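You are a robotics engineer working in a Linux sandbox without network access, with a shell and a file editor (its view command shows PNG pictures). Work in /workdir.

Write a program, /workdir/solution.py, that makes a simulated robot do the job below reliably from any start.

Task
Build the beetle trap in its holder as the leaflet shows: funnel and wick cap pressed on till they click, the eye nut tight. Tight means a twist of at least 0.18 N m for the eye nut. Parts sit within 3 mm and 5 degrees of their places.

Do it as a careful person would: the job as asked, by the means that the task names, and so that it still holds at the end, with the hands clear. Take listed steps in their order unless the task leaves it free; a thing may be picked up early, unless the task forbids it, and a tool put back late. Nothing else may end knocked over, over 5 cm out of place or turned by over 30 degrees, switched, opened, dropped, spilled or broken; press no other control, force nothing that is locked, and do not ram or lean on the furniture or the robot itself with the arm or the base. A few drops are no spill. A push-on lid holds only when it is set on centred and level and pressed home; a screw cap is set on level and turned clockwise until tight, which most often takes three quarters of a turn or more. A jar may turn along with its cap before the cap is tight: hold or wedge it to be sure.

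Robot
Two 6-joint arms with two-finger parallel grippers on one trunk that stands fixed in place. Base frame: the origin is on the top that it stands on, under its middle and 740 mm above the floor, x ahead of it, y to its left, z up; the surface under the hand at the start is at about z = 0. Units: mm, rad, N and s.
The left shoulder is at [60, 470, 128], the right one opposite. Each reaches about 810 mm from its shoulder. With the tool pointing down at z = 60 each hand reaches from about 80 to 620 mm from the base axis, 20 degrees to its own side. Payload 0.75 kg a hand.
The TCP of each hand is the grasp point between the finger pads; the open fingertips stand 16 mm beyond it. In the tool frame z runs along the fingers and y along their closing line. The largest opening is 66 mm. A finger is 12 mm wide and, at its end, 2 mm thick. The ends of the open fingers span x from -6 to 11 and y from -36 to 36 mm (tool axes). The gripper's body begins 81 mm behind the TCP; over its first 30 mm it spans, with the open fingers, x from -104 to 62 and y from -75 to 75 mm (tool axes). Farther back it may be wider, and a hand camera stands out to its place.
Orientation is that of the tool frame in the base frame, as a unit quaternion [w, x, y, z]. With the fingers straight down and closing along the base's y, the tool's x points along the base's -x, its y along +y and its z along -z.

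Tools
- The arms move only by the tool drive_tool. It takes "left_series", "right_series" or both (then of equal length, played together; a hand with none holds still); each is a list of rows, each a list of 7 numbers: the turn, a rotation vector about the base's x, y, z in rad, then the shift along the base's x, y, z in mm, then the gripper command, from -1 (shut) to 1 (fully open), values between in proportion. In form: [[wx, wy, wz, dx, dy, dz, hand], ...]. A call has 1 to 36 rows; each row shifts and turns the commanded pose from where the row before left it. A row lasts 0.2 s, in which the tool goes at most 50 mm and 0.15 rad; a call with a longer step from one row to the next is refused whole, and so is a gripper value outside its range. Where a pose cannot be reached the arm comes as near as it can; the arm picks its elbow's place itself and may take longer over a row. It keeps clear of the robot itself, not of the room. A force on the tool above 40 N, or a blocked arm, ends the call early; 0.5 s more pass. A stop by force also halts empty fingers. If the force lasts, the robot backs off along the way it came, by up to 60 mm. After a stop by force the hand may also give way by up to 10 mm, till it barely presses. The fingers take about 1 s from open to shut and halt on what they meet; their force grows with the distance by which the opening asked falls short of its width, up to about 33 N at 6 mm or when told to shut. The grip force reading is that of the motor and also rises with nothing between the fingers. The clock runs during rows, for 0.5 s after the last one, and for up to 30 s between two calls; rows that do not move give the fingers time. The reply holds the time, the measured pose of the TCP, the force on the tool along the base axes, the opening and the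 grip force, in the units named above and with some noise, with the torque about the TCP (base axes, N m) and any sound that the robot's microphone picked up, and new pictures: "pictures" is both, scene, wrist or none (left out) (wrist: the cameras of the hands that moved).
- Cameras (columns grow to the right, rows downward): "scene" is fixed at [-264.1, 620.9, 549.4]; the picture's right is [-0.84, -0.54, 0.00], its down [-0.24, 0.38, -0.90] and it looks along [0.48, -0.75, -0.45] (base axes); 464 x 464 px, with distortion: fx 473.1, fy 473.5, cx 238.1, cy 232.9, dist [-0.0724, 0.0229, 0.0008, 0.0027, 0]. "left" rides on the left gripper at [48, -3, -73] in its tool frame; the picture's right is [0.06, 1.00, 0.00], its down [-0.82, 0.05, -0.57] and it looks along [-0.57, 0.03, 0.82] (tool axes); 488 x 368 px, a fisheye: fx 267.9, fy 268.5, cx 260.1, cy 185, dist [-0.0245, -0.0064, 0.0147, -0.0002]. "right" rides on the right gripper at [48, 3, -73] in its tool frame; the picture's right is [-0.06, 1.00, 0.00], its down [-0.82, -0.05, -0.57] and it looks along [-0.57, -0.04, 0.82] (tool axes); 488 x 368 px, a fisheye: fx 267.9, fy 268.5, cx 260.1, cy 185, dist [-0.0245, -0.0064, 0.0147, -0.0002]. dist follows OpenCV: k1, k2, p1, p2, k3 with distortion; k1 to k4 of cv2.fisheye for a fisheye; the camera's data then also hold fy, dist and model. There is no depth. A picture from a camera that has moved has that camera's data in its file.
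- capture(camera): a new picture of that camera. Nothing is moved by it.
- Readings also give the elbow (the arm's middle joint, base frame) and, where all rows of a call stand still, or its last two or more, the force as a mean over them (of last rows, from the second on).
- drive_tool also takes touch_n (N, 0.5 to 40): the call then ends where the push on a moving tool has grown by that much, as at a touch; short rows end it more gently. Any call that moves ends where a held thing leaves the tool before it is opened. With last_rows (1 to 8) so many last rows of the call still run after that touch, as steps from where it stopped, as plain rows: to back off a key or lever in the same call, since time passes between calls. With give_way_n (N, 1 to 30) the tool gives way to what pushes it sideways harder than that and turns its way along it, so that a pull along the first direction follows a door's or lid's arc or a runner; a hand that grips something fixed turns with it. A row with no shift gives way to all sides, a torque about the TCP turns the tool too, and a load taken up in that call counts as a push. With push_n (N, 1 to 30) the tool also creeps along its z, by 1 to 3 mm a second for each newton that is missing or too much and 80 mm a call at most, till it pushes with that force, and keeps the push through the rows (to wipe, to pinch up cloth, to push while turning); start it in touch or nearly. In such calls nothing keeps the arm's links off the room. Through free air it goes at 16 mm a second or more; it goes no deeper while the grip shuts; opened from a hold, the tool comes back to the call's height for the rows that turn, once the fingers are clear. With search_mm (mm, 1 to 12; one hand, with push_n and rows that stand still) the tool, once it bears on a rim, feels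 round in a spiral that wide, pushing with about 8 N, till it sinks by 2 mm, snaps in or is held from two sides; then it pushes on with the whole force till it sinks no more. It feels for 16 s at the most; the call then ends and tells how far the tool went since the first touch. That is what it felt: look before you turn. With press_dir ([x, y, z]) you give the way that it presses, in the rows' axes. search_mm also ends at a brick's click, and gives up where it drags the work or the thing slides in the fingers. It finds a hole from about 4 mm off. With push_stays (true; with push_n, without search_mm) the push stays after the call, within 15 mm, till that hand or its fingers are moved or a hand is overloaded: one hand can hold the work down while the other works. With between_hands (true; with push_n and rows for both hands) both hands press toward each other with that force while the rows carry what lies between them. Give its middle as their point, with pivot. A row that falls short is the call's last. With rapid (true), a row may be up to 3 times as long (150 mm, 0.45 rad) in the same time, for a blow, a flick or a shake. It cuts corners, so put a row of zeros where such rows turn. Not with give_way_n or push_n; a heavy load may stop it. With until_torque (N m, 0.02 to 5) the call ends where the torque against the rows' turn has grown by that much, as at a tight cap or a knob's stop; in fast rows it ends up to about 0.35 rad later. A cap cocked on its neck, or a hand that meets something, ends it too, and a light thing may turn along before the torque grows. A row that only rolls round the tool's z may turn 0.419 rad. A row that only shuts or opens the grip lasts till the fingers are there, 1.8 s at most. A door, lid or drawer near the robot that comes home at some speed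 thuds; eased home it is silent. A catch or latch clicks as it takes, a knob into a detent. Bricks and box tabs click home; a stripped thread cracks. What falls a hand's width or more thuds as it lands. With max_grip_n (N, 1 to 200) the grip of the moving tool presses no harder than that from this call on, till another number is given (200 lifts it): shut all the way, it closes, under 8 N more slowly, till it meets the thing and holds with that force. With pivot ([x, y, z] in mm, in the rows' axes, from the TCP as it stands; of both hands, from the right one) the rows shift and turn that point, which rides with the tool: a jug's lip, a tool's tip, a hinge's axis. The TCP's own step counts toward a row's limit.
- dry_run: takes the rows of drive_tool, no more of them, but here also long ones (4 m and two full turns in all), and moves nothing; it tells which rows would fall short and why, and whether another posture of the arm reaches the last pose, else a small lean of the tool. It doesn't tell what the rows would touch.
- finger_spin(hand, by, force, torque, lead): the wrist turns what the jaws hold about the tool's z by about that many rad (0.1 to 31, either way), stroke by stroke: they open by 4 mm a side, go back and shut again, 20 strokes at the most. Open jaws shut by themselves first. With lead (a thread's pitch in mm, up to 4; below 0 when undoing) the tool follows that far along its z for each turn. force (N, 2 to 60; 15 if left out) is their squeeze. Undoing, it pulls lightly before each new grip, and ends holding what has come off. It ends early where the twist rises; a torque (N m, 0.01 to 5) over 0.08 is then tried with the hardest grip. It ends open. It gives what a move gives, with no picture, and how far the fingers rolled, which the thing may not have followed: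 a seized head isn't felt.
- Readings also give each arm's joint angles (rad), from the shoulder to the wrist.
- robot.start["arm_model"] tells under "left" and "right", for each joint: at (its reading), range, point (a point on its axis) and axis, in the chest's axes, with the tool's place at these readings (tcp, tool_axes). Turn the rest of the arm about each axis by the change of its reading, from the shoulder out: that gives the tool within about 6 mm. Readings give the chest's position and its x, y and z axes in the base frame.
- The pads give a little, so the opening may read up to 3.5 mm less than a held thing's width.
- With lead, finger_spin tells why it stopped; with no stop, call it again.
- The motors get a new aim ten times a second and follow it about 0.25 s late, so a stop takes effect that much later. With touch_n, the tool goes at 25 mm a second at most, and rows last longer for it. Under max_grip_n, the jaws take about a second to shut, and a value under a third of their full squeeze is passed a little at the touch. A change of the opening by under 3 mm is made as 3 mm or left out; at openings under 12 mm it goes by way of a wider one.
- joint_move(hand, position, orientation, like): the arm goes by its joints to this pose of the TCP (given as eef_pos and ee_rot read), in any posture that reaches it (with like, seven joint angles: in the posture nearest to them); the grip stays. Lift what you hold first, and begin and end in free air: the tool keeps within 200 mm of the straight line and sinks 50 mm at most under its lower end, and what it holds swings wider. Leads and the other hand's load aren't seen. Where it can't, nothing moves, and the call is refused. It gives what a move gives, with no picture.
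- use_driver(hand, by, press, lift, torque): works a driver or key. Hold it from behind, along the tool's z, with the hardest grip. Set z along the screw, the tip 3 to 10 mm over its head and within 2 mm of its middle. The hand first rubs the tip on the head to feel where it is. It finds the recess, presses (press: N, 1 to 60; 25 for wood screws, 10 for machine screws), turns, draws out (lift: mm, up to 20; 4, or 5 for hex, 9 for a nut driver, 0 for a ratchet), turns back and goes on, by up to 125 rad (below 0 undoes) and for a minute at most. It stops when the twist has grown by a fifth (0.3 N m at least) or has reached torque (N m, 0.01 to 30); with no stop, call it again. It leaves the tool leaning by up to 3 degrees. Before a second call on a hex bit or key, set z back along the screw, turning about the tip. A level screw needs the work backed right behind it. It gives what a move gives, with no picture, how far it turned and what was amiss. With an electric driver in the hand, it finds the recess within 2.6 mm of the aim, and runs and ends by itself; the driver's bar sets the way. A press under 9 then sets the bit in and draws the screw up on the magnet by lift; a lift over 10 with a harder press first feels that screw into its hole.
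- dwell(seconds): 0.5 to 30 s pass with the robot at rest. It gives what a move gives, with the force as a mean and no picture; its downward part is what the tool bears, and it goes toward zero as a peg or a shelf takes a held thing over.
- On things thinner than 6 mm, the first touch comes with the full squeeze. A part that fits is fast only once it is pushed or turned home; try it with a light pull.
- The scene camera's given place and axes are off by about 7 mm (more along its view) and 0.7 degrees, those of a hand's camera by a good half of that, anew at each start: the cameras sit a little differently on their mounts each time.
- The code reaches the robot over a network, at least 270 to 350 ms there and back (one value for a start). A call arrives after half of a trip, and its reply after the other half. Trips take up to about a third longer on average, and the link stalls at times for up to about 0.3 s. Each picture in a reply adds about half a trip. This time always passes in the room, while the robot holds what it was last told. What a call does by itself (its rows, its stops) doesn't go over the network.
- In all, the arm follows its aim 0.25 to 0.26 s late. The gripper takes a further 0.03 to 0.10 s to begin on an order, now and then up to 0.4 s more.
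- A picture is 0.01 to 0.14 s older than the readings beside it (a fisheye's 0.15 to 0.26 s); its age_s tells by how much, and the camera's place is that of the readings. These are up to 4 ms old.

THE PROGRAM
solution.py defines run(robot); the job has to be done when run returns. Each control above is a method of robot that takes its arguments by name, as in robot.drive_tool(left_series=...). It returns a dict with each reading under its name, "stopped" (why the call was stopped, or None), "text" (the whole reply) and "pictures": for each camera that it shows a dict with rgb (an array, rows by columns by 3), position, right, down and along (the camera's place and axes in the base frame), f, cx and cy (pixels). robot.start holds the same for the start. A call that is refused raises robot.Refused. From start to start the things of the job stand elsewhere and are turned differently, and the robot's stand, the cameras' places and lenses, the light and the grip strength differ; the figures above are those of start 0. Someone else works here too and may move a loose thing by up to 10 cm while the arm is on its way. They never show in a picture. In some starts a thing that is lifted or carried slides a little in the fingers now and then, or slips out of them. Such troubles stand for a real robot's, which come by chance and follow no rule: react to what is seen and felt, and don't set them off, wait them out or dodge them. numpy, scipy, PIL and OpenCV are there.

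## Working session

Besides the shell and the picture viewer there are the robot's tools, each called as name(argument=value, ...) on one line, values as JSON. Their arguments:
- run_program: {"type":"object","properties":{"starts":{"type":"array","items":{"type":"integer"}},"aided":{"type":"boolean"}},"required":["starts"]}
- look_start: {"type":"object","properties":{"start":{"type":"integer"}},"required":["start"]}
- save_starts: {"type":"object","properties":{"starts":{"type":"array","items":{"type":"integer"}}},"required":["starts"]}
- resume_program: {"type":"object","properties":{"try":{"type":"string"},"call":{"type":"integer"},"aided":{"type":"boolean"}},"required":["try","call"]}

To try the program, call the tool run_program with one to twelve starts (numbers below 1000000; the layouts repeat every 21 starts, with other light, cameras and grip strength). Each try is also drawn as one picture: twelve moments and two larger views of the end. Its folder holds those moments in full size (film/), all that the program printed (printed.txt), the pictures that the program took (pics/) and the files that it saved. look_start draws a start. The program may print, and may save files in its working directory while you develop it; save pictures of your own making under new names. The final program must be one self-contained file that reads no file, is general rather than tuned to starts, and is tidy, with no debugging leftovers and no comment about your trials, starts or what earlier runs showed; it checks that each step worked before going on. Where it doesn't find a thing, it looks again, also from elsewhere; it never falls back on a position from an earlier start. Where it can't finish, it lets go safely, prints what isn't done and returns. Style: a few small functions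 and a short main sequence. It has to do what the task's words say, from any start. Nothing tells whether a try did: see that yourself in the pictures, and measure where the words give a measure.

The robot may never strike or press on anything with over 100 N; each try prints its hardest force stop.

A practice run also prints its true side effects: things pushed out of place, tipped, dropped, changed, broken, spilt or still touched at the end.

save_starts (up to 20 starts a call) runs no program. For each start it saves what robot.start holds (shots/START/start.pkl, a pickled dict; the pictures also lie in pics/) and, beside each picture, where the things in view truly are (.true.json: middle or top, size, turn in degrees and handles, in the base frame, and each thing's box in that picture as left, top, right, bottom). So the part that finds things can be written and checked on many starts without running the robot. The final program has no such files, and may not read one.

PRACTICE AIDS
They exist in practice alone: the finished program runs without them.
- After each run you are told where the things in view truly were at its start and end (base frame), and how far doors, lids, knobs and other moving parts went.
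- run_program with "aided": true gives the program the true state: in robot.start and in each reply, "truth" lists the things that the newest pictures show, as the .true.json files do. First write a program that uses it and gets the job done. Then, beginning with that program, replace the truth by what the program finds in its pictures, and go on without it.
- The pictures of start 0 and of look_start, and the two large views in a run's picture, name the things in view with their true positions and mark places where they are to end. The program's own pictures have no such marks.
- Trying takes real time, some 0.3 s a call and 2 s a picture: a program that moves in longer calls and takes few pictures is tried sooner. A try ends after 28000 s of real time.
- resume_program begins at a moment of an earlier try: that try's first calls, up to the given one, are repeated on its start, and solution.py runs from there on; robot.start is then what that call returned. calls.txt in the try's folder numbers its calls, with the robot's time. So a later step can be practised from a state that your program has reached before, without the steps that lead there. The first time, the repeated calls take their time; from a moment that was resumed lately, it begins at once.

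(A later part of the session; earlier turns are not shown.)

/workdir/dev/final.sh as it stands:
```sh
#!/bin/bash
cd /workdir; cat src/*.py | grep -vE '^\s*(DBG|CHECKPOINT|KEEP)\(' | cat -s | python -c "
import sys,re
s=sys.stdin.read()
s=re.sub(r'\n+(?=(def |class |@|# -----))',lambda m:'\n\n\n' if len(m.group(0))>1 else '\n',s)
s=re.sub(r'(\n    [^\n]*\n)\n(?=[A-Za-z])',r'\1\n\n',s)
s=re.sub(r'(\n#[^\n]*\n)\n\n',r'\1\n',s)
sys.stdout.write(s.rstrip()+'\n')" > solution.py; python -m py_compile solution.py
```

```bash
cd /workdir && dev/final.sh; wc solution.py; awk 'length>120' solution.py; sed -n 1,560p solution.py
```

```text
 2065 12332 97118 solution.py
    """Upside down, it is taken between its rim and the vial's hole, or by the rim, and turned over from hand to hand."""
"""Builds the beetle trap in its holder: jar, strainer, funnel, four fins, roof, eye nut, vial and wick cap.

The hand cameras survey the table, whose grain calibrates the arms, and the parts are found by their shapes.
For each step one hand carries the part while both hands' cameras measure how it lies to its seat.
The main sequence is at the end of the file.
"""
import collections
import contextlib
import functools
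import itertools
import re

import cv2
import numpy as np
from numpy.linalg import inv
from scipy.spatial import cKDTree
from scipy.spatial.transform import Rotation


# ---------------------------------------------------------------- geometry
# Poses are 4 x 4 matrices, lengths mm, angles rad unless a name says degrees.

X_AXIS, Y_AXIS, Z_AXIS = np.eye(3)
DEG = np.pi / 180
RANDOM = np.random.default_rng(1)


def unit(v):
    v = np.asarray(v, float)
    return v / (np.linalg.norm(v, axis=-1, keepdims=True) + 1e-12)


def ramp(value, none, full):
    return np.clip((value - none) / (full - none), 0, 1)


def shift(x=0., y=0., z=0.):
    T = np.eye(4)
    T[:3, 3] = x, y, z
    return T


def turn(rotvec):
    T = np.eye(4)
    T[:3, :3] = cv2.Rodrigues(np.array(rotvec, float))[0]
    return T


def about(axis, degrees):
    return turn(axis * degrees * DEG)


def frame(x, z, origin):
    """The pose whose z axis is z and whose x axis is as near to x as can be."""
    z = unit(z)
    y = unit(np.cross(z, x))
    T = shift(*origin)
    T[:3, :3] = np.array([np.cross(y, z), y, z]).T
    return T


def carry(T, points):
    return np.asarray(points, float) @ T[:3, :3].T + T[:3, 3]


def nudge(T, step):
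    """T shifted by step[:3] and turned about its own origin by step[3:], both in base axes."""
    out = turn(step[3:]) @ T
    out[:3, 3] = T[:3, 3] + step[:3]
    return out


def gap(A, B):
    """The step that nudges A to B."""
    return np.r_[B[:3, 3] - A[:3, 3], Rotation.from_matrix(B[:3, :3] @ A[:3, :3].T).as_rotvec()]


def apart(A, B):
    """Distance (mm) and angle (degrees) between two poses."""
    step = gap(A, B)
    return np.linalg.norm(step[:3]), np.linalg.norm(step[3:]) / DEG


def tilt_of(T):
    return np.arccos(np.clip(T[2, 2], -1, 1)) / DEG


class Lens:
    """A hand camera's fisheye."""

    def __init__(self, picture):
        self.f = np.array([picture["f"], picture["fy"]])
        self.c = np.array([picture["cx"], picture["cy"]])
        self.poly = np.r_[np.array(picture["dist"])[::-1], 1.]
        self.size = picture["rgb"].shape[:2]
        self.blind = cv2.morphologyEx(np.uint8(picture["rgb"].max(2) < 3), cv2.MORPH_OPEN, np.ones((3, 3), np.uint8))

    def pixels(self, points):
        r = np.hypot(points[..., 0], points[..., 1]) + 1e-9
        a = np.minimum(np.arctan2(r, points[..., 2]), 1.5)
        return points[..., :2] * (a * np.polyval(self.poly, a * a) / r)[..., None] * self.f + self.c

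    def rays(self, pixels):
        m = (np.asarray(pixels, float) - self.c) / self.f
        a = d = np.linalg.norm(m, axis=-1) + 1e-9
        for _ in range(5):
            a = d / np.polyval(self.poly, a * a)
        return np.concatenate([m * (np.sin(a) / d)[..., None], np.cos(a)[..., None]], -1)


# ---------------------------------------------------------------- shapes

def lathe(profile, sides=32, at=np.eye(4)):
    """Rings of a solid of revolution about z; profile holds (radius, z), counterclockwise.

    With four sides it is square, and the radius is half its width.
    """
    a = (np.arange(sides) + .5) * 2 * np.pi / sides
    grow = 1 / np.cos(np.pi / sides) if sides == 4 else 1 + (np.pi / sides) ** 2 / 3
    circle = np.c_[np.cos(a), np.sin(a)] * grow
    return carry(at, [np.c_[circle * r, np.full(sides, z)] for r, z in profile])


def rod(radius, z0, z1, sides=24, at=np.eye(4)):
    return lathe([(0, z0), (radius, z0), (radius, z1), (0, z1)], sides, at)


def loft(rings, at=np.eye(4)):
    """Closes a stack of counterclockwise, star-shaped rings at both ends."""
    rings = np.array(rings, float)
    return carry(at, [0 * rings[0] + rings[0].mean(0), *rings, 0 * rings[0] + rings[-1].mean(0)])


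def slab(outline, z0, z1, at=np.eye(4)):
    return loft([[(x, y, z) for x, y in outline] for z in (z0, z1)], at)


def taper(*levels, at=np.eye(4)):
    """A solid through rectangles (x0, x1, y0, y1, z), from the lowest z up."""
    return loft([[(x0, y0, z), (x1, y0, z), (x1, y1, z), (x0, y1, z)] for x0, x1, y0, y1, z in levels], at)


def box(x0, x1, y0, y1, z0, z1, at=np.eye(4)):
    return taper((x0, x1, y0, y1, z0), (x0, x1, y0, y1, z1), at=at)


QUARTERS = [about(Z_AXIS, 90 * k) for k in range(4)]


def spread(points, count):
    """So many of the points, as far from each other as may be."""
    chosen, distance = [], np.full(len(points), np.inf)
    for _ in range(count):
        chosen.append(points[distance.argmax()])
        distance = np.minimum(distance, ((points - chosen[-1]) ** 2).sum(1))
    return np.array(chosen)


class Shape:
    """Triangles, edge samples and surface samples of a union of solids."""

    def __init__(self, solids, step=3.):
        triangles, edges = [], []
        for a in solids:
            b = np.roll(a, -1, 1)
            quads = np.stack([a[:-1], b[:-1], b[1:], a[1:]], 2)
            triangles += [quads[:, :, k].reshape(-1, 3, 3) for k in ([0, 1, 2], [0, 2, 3])]
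            n = unit(np.cross(b[1:] - a[:-1], a[1:] - b[:-1]))
            edges += [np.stack([a[1:-1], b[1:-1], n[:-1], n[1:]], 2).reshape(-1, 4, 3),
                      np.stack([b[:-1], b[1:], n, np.roll(n, -1, 1)], 2).reshape(-1, 4, 3)]
        t = np.concatenate(triangles)
        normal = np.cross(t[:, 1] - t[:, 0], t[:, 2] - t[:, 0])
        area = np.linalg.norm(normal, axis=1) / 2
        self.triangles, self.facing = t[area > 1e-6], unit(normal[area > 1e-6])
        self.middle = (t.min((0, 1)) + t.max((0, 1))) / 2
        self.radius = np.linalg.norm(t - self.middle, axis=2).max()
        self._sample_edges(np.concatenate(edges), step)
        self._sample_surface(area[area > 1e-6], 1.7 * step)
        self._sample_halo()

    def _sample_edges(self, e, step):
        length = np.linalg.norm(e[:, 1] - e[:, 0], axis=1)
        bend = (e[:, 2] * e[:, 3]).sum(1)
        keep = (length > 1e-3) & (bend < .9999)
        e, length, bend = e[keep], length[keep], bend[keep]
        count = np.maximum(1, np.round(length / step)).astype(int)
        k = np.repeat(np.arange(len(e)), count)
        along = np.concatenate([(np.arange(c) + .5) / c for c in count])[:, None]
        self.points = e[k, 0] + (e[k, 1] - e[k, 0]) * along
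        self.tangents = unit(e[k, 1] - e[k, 0])
        self.sides = e[k, 2:]
        self.crease = bend[k] < .8
        self.share = np.minimum(1, (length / count)[k] / step)

    def _sample_surface(self, area, cell):
        rng = np.random.default_rng(0)
        k = rng.choice(len(area), int(3 * area.sum() / cell ** 2) + 100, p=area / area.sum())
        self.skin = np.einsum("nk,nkd->nd", rng.dirichlet([1, 1, 1], len(k)), self.triangles[k])
        self.skin_facing = self.facing[k]
        cloud = np.r_[self.points[self.crease], self.skin]
        self.cloud = cloud[np.unique(np.round(cloud / cell), axis=0, return_index=True)[1]]

    def _sample_halo(self):
        """Evenly spread points just within the shape, and some way outside it."""
        margin = np.clip(.15 * self.radius, 4.5, 16)
        self.core = spread(self.skin - self.skin_facing, 50)
        around = self.skin + margin * self.skin_facing
        self.halo = spread(around[cKDTree(self.skin).query(around)[0] > .9 * margin], 70)

    def hides(self, eye, points):
        """Which of the points this shape hides from the eye (all in the shape's axes)."""
        hidden = np.zeros(len(points), bool)
        rays, middle = points - eye, self.middle - eye
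        near = np.nonzero(np.linalg.norm(np.cross(unit(rays), middle), axis=1) < self.radius)[0]
        t = self.triangles - eye
        depth = (t[:, 0] * self.facing).sum(1)
        t, facing, depth = t[depth < 0], self.facing[depth < 0], depth[depth < 0]
        rays = rays[near].astype(np.float32)
        inside = np.ones((len(rays), len(t)), bool)
        for k in range(3):
            inside &= rays @ np.cross(t[:, k], t[:, k - 1]).astype(np.float32).T > 0
        i, j = np.nonzero(inside)
        hidden[near[i[(rays[i] * facing[j]).sum(1) - depth[j] < -.1]]] = True
        return hidden

    def outline(self, eye):
        """Indices of the edge samples that show from the eye."""
        front = np.einsum("nkd,nd->nk", self.sides, eye - self.points) > 0
        k = np.nonzero((front[:, 0] != front[:, 1]) | (self.crease & front[:, 0]))[0]
        return k[~self.hides(eye, self.points[k] + .1 * self.sides[k].sum(1))]


# ---------------------------------------------------------------- the parts, and the hand

HOLDER = Shape([lathe([(0, 0), (60, 0), (60, 8), (59.9, 8), (59.9, 36), (27.7, 36), (27.7, 8), (0, 8)], 4)]
               + [rod(3.5, 36, 36.3, 12, Q @ shift(46, 46)) for Q in QUARTERS])
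JAR = Shape([lathe([(0, 0), (27, 0), (27, 75), (24, 75), (24, 3), (0, 3)], 4)], 2.5)
STRAINER = Shape([rod(22.5, 7.5, 10.3, 4), rod(4.7, 10.3, 58, 16)]
                 + [rod(2.3, 0, 7.5, 4, Q @ shift(17.7, 17.7)) for Q in QUARTERS], 2.)
FUNNEL = Shape([lathe([(19, 0), (23, 0), (23, 8.5), (28.6, 8.5), (28.6, 14.5), (19, 14.5), (19, 0)], 4),
                lathe([(20, 14.5), (67.8, 60), (67.8, 72), (62.6, 72), (62.6, 60), (17, 15.5), (20, 14.5)], 40),
                rod(4.8, 24, 180, 4), rod(3, 180, 198, 12)]
               + [box(1.9, 10.3, 1.9, 10.3, 24, 168, Q) for Q in QUARTERS]
               + [box(62, 69, y, y + 3, 72, 78, Q) for Q in QUARTERS for y in (-5, 2)])
FIN = Shape([slab([(-33, 0), (-7, 0), (23.5, 23), (23.5, 29.5), (33, 29.5), (33, 121.5), (30.5, 124), (-33, 124)],
                  -1.5, 1.5, about(X_AXIS, 90))], 2.5)
SLOTS = (-67.5, -22.5, 22.5, 67.5)
HOLES = [rod(5.2, z, z + .05, 4) for z in (6.95, 24)] + [rod(9.5, z, z + .05, 24, shift(30, -30)) for z in (6.95, 12)]
ROOF = Shape([lathe([(0, 7), (75, 7), (75, 0), (78.7, 0), (78.7, 12), (16, 12), (16, 24), (0, 24)], 48), *HOLES], 2.5)
ROOF_HOLES = Shape(HOLES, 2.5)
NUT = Shape([rod(10, 0, 18.5), lathe([(12.8 + 3.1 * np.cos(a), 3.1 * np.sin(a)) for a in np.arange(14) * np.pi / 6],
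                                     12, shift(z=32.5) @ about(X_AXIS, 90) @ about(Z_AXIS, 15))], 1.5)
VIAL = Shape([lathe([(0, 0), (8, 0), (8, 41), (13, 41), (13, 49.5), (5.2, 49.5), (5.2, 60), (0, 60)], 24)], 1.5)
CAP = Shape([lathe([(0, .1), (6.7, .1), (6.7, 0), (11, 0), (11, 14.6), (2.7, 14.6), (2.7, 19), (0, 19)], 24)], 1.5)
RACK = Shape([box(-94, -46, -95, 95, 0, 30), box(-46, -35, -95, 95, 0, 44), box(-35, 27, -95, 95, 0, 8),
              box(27, 46, -95, 95, 0, 37), rod(9, 30, 30.05, 16, shift(-72, -51))]
             + [box(-35, 35, y + side - 2, y + side + 2, 8, 44) for y in SLOTS for side in (-4, 4)], 4.)
LEAFLET = Shape([taper((-96, -92, -210, 210, 0), (92, 96, -210, 210, 265))], 8.)
LEAFLET.core = np.array([(-96 + .72 * z, y, z) for y in range(-200, 201, 25) for z in (8, 20, 60)])
LEAFLET.halo = np.array([(x, y, 1) for x in (-105, -125) for y in range(-200, 201, 40)]
                        + [(-96 + .72 * z, y, z) for y in (-220, -240, 220, 240) for z in (1, 10, 20, 30)])
MAST_FOOT = Shape([rod(48, 0, 50), rod(34, 50, 120)], 6.)
MAST = Shape([rod(24, 0, 600, 12, shift(z=100) @ about(Y_AXIS, -13))], 8.)
ARM_FOOT = Shape([rod(103, 0, 20, 16), rod(68, 20, 170, 16)], 8.)

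FINGER_LEVELS = [(-21, 25, 6, 23, -85), (-27, 32, 5.5, 23, -66), (-24, 30, 4.5, 22.5, -48),
                 (-19, 22, 3, 20, -35), (-1.5, 9, 0, 1.5, 15.5)]
FINGERS = [Shape([taper(*FINGER_LEVELS)]),
           Shape([taper(*[(x0, x1, -y1, -y0, z) for x0, x1, y0, y1, z in FINGER_LEVELS])])]
PALM = Shape([box(-25, 28, -75, 75, -101, -81), box(20, 66, -12, 12, -94, -74), box(-120, -20, -23, 23, -140, -96),
              box(-40, 20, -23, 23, -140, -88), box(-42, 42, -42, 42, -240, -140)], 7.)
FORE_LINK = Shape([box(-30, 270, -35, 35, -30, 30)], 12.)
UPPER_LINK = Shape([box(-25, 25, -35, 35, 120, 330), box(25, 90, -35, 35, 270, 330)], 12.)


# ---------------------------------------------------------------- the arms' geometry

UPPER_ARM, FOREARM, HAND = np.array([59.5, 0., 300.]), 300., 200.
LOWEST = np.array([-2.95, -1.7, .3, -2.95, .2, -2.95])
HIGHEST = np.array([2.95, 1.18, 3.05, 2.95, 2.13, 2.95])
FLANGE = about(Y_AXIS, 90)


def links(shoulder, q):
    """Poses of the upper arm, the forearm, the wrist and the tool."""
    upper = shift(*shoulder) @ turn([0, 0, q[0]]) @ turn([0, q[1], 0])
    fore = upper @ shift(*UPPER_ARM) @ turn([0, q[2] - np.pi / 2, 0])
    wrist = fore @ shift(FOREARM) @ turn([q[3], 0, 0]) @ turn([0, q[4], 0])
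    return upper, fore, wrist, wrist @ turn([q[5], 0, 0]) @ shift(HAND) @ FLANGE


def joints_for(shoulder, tool):
    """Elbow-up joint angles for a tool pose; the arm is stretched towards it if it is too far."""
    w = tool[:3, 3] - HAND * tool[:3, 2] - shoulder
    a, d = np.linalg.norm(UPPER_ARM), np.linalg.norm(w)
    heading, rise = np.arctan2(w[1], w[0]), np.arctan2(w[2], np.hypot(w[0], w[1]))
    up = rise + np.arccos(np.clip((a * a + d * d - FOREARM ** 2) / (2 * a * d), -1, 1))
    out = rise - np.arccos(np.clip((FOREARM ** 2 + d * d - a * a) / (2 * FOREARM * d), -1, 1))
    lean = np.arctan2(UPPER_ARM[2], UPPER_ARM[0]) - up
    M = turn([0, out, 0]) @ turn([0, 0, -heading]) @ tool @ FLANGE.T
    return np.array([heading, lean, np.pi / 2 - lean - out, np.arctan2(M[1, 0], -M[2, 0]),
                     np.arccos(np.clip(M[0, 0], -1, 1)), np.arctan2(M[0, 1], M[0, 2])])


def read_pose(reply, side):
    T = shift(*reply[side + "_eef_pos"])
    T[:3, :3] = Rotation.from_quat(np.roll(reply[side + "_ee_rot"], -1)).as_matrix()
    return T


def camera_pose(picture):
    return frame(picture["right"], picture["along"], picture["position"])


# ---------------------------------------------------------------- an arm and its camera

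# Likely errors of the readings: joints, camera shift and turn, base shift and tilt, link lengths.
ERROR_SIZES = np.r_[np.array([.7, .5, .5, 2, 2, 2]) * DEG, [4.] * 3, [.25 * DEG] * 3,
                    [2.] * 3, [.3 * DEG] * 2, [1.] * 3]
FRICTION = np.array([0, .007, .007, 0, .003, 0])
FRICTION_PER_MM, SAG_PER_MM = 2e-5, 4.2e-5
STIFFNESS = np.array([130, 275, 400, 38, 80, 10]) * 1e3
OPEN = 66.


class Trouble(Exception):
    """A step did not go as it should."""


class Lost(Trouble):
    """A part is no longer where it was thought to be."""

    def __init__(self, part, how):
        super().__init__(f"the {part.name} {how}")
        part.last_pose, part.pose = part.pose, None


class Arm:
    """Its poses are true ones, as far as `errors` accounts for the faults of the readings."""

    def __init__(self, robot, side, things):
        self.robot, self.side, self.things, self.other = robot, side, things, None
        self.shoulder = np.array([60., 470. if side == "left" else -470., 128.])
        self.errors, self.heading, self.wood = np.zeros(len(ERROR_SIZES)), np.zeros(6), np.zeros(2)
        self.fingers, self.load, self.hold, self.held_width, self.clicked = 1., None, None, 0., False
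        self.note(robot.start)
        self.start_afresh()
        picture = robot.start["pictures"][side]
        self.lens = Lens(picture)
        self.mount = inv(self.read) @ camera_pose(picture)

    def note(self, reply):
        self.read, self.width = read_pose(reply, self.side), reply[self.side + "_grip_width"]
        self.stop = reply.get("stopped") or "".join(re.findall("out of reach", reply["text"]))
        self.clicked |= bool(re.search("heard:.*(snap|click)", reply["text"]))
        if self.load:
            self.load.pose = self.pose @ self.hold

    def start_afresh(self):
        """Reckon the aim from where the arm hangs in free air."""
        self.goal, self.aim = self.joints, self.joints + self.lead(self.joints)

    def carry(self, part, hold=None):
        """From now on the part (or nothing) moves with the tool; hold is its pose in the tool's axes."""
        self.load, self.hold = part, hold
        if part:
            part.pose = self.pose @ hold

    def tool_at(self, q, errors=None):
        e = self.errors if errors is None else errors
        upper, fore, _, tool = links(np.zeros(3), q + e[:6])
        tool[:3, 3] += upper[:3, 0] * e[17] + upper[:3, 2] * e[18] + fore[:3, 0] * e[19]
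        return nudge(shift(*self.shoulder), np.r_[e[12:17], 0]) @ tool

    def camera_in_tool(self, errors=None):
        return nudge(self.mount, (self.errors if errors is None else errors)[6:12])

    def joints_at(self, pose):
        """The joint readings at which the tool truly has this pose."""
        q = joints_for(self.shoulder, pose) - self.errors[:6]
        plain = links(self.shoulder, q + self.errors[:6])[3]
        return joints_for(self.shoulder, plain @ inv(self.tool_at(q)) @ pose) - self.errors[:6]

    @property
    def joints(self):
        return joints_for(self.shoulder, self.read)

    @property
    def pose(self):
        return self.tool_at(self.joints)

    def body(self, q=None):
        q = self.joints if q is None else q
        (upper, fore, *_), tool = links(self.shoulder, q + self.errors[:6]), self.tool_at(q)
        return [Thing("upper arm", UPPER_LINK, pose=upper), Thing("forearm", FORE_LINK, pose=fore),
                Thing("palm", PALM, pose=tool), *fingers_at(tool, self.width)]

    def lead(self, q):
        """How far beyond q the soft joints have to aim, against weight and friction."""
        reach = np.hypot(*links(np.zeros(3), q)[2][:2, 3])
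        lead = self.heading * FRICTION
        lead[1] += reach * (self.heading[1] * FRICTION_PER_MM - SAG_PER_MM)
        return lead

    def rows_through(self, path, moving, afresh):
        rows, extra = [], self.aim - self.goal - self.lead(self.goal)
        extra *= min(1, 40 / (1 + effort(0, extra)))
        for q in path:
            self.heading = np.clip(.96 * self.heading + moving * (q - self.goal) / .003, -1, 1)
            extra *= np.exp(-afresh * effort(self.goal, q) / 150)
            self.goal, before, self.aim = q, self.aim, q + self.lead(q) + extra
            step = gap(links(self.shoulder, before)[3], links(self.shoulder, self.aim)[3])
            parts = int(max(np.linalg.norm(step[:3]) / 48, np.linalg.norm(step[3:]) / .145)) + 1
            rows += [np.roll(step / parts, 3)] * parts
        return rows

    def play(self, path, rest=1, moving=True, afresh=False, **options):
        """Drive through the joint angles of the path, a row for each; tells if it got to the end.

        afresh lets the corrections that earlier moves have added to the aim fade on the way.
        """
        rows = self.rows_through(path, moving, afresh) + [np.zeros(6)] * rest
        for k in range(0, len(rows), 36):
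            series = [[*map(float, row), self.fingers] for row in rows[k:k + 36]]
            self.note(self.robot.drive_tool(**{self.side + "_series": series}, **options))
            if self.stop:
                self.goal = self.aim = self.joints
                break
        if self.load and self.fingers == -1 and (self.width < .6 or "left the tool" in self.stop):
            part = self.load
            self.carry(None)
            raise Lost(part, "slipped out of the hand")
        return not self.stop

    def line(self, start, end, stride=20.):
        """Joint angles along a straight line, slower at both ends."""
        step = gap(start, end)
        count = int(1.5 * max(np.linalg.norm(step[:3]), 300 * np.linalg.norm(step[3:])) / stride) + 1
        shares = (1 - np.cos(np.linspace(0, np.pi, count + 1)[1:])) / 2
        return [self.joints_at(nudge(start, step * s)) for s in shares]

    def glide(self, pose, stride=12., **options):
        """Go straight on from where the tool was last sent, even if something has held it back."""
        return self.play(self.line(self.tool_at(self.goal), pose, stride), **options)

    def move(self, pose, stride=12., **options):
        """Go straight on through free air, making up for what the last move fell short."""
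        self.goal = self.joints
        return self.glide(pose, stride, **options)

    def push(self, pose, force, point):
        """Aim beyond the pose by as much as the joints give under this force at this point."""
        q, local = self.joints_at(pose), carry(inv(pose), point)
        levers = [(carry(self.tool_at(q + d), local) - carry(self.tool_at(q), local)) * 1e4 for d in np.eye(6) * 1e-4]
        return self.play(np.linspace(self.goal, q + levers @ force / STIFFNESS, 7)[1:], rest=3)

    def relax(self):
        """Take back what the aim lies beyond the place where the tool is held up."""
        self.play(np.linspace(self.goal, self.joints, 4)[1:], moving=False)

    def set_fingers(self, width, **options):
        self.fingers = float(np.clip(2 * width / OPEN - 1, -1, 1))
        self.play([], rest=8, **options)

    def look(self):
        return View(self, self.robot.capture(camera=self.side)["pictures"][self.side], self.other.body())


def swing(start, end, stride=30.):
    """Joint angles on the straight way between two postures."""
    count = int(max(effort(start, end) / stride, abs(end - start).max() / .11)) + 1
    return [start + (end - start) * k / count for k in range(1, count + 1)]


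def effort(start, end):
    """About how far the hand travels between two postures."""
    return np.linalg.norm((end - start) * [500, 500, 400, 180, 220, 140])


def fingers_at(tool, width):
    return [Thing("finger", shape, pose=tool @ shift(y=way * width / 2)) for shape, way in zip(FINGERS, (1, -1))]


@functools.lru_cache(32)
def finger_mask(arm, width):
    mask = np.zeros(arm.lens.size, np.uint8)
    for finger in fingers_at(inv(arm.camera_in_tool()), width):
        uv = arm.lens.pixels(carry(finger.pose, finger.shape.points))
        for low, high in itertools.pairwise(level[4] for level in FINGER_LEVELS):
            band = abs(finger.shape.points[:, 2] - (low + high) / 2) < (high - low) / 2 + .1
            cv2.fillConvexPoly(mask, cv2.convexHull(uv[band].astype(np.int32)), 1)
    return cv2.dilate(mask | arm.lens.blind, np.ones((9, 9), np.uint8)) > 0


class Viewpoint:
    """Where a hand's camera is at these joint angles, and what of its picture is free."""

    def __init__(self, arm, joints, width, hands=()):
        self.arm, self.lens, self.joints, self.hands = arm, arm.lens, joints, hands
        self.pose = self.pose_for(arm.errors)
        self.masked = finger_mask(arm, round(width))

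    def pose_for(self, errors):
        return self.arm.tool_at(self.joints, errors) @ self.arm.camera_in_tool(errors)

    def pixels(self, points):
        return self.lens.pixels(carry(inv(self.pose), points))

    def shows(self, uv):
        height, width = self.masked.shape
        x, y = np.clip(uv[..., 0], 0, width - 1).astype(int), np.clip(uv[..., 1], 0, height - 1).astype(int)
        return (x > 3) & (y > 3) & (x < width - 4) & (y < height - 4) & ~self.masked[y, x]


class View(Viewpoint):
    """A picture from a hand's camera."""

    def __init__(self, arm, picture, hands=()):
        super().__init__(arm, joints_for(arm.shoulder, camera_pose(picture) @ inv(arm.mount)), arm.width, hands)
        self.rgb = picture["rgb"]

    def smoothed(self):
        return cv2.GaussianBlur(self.rgb.astype(np.float32), (0, 0), .6)

    def light_and_chroma(self):
        log = np.log(self.smoothed() + 8)
        return log[..., 1], log[..., [0, 2]] - log[..., 1:2]

    @functools.lru_cache(8)
    def tones(self):
        return np.sqrt(self.smoothed() + 10)

    @functools.lru_cache(12)
    def bleached(self, colour):
        """Where the sun has washed the colour out."""
        return ramp(self.smoothed()[..., 1], 205, 240) * (colour != "pale")

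    @functools.lru_cache(12)
    def likeness(self, colour):
        """How much each pixel looks like the colour, judged against the wood."""
        light, chroma = self.light_and_chroma()
        r, b = np.moveaxis(chroma - self.arm.wood, 2, 0).astype(np.float32)
        if colour == "amber":
            return ramp(-b, .1, .28) * ramp(r + b, .2, .05)
        redder = r + .2 * ramp(self.smoothed()[..., 0], 190, 240) * ramp(r, -.15, 0)
        red = ramp(redder + 1.5 * b, .42, .62) * ramp(redder, .1, .3)
        if colour == "pale":
            lit = ramp(light - np.median(light[~self.masked][::7]), -1.2, -.8)
            glare = ramp(-r, .1, .16) * ramp(b, .25, .17)
            return ramp(b - r, .13, .27) * ramp(r, .1, 0) * lit * (1 - glare) * (1 - red)
        warm = ramp(r + b, .08, .2) * ramp(r, .08, .18)
        return np.maximum(red, .75 * warm * ramp(r, .15, .35)) if colour == "red" else warm * (1 - red)


# ---------------------------------------------------------------- calibration on the table's grain

def table_grid(step):
    x, y = np.meshgrid(np.arange(-70, 620, step), np.arange(-700, 640, step))
    return np.dstack([x, y, 0 * x]).astype(np.float32)
```

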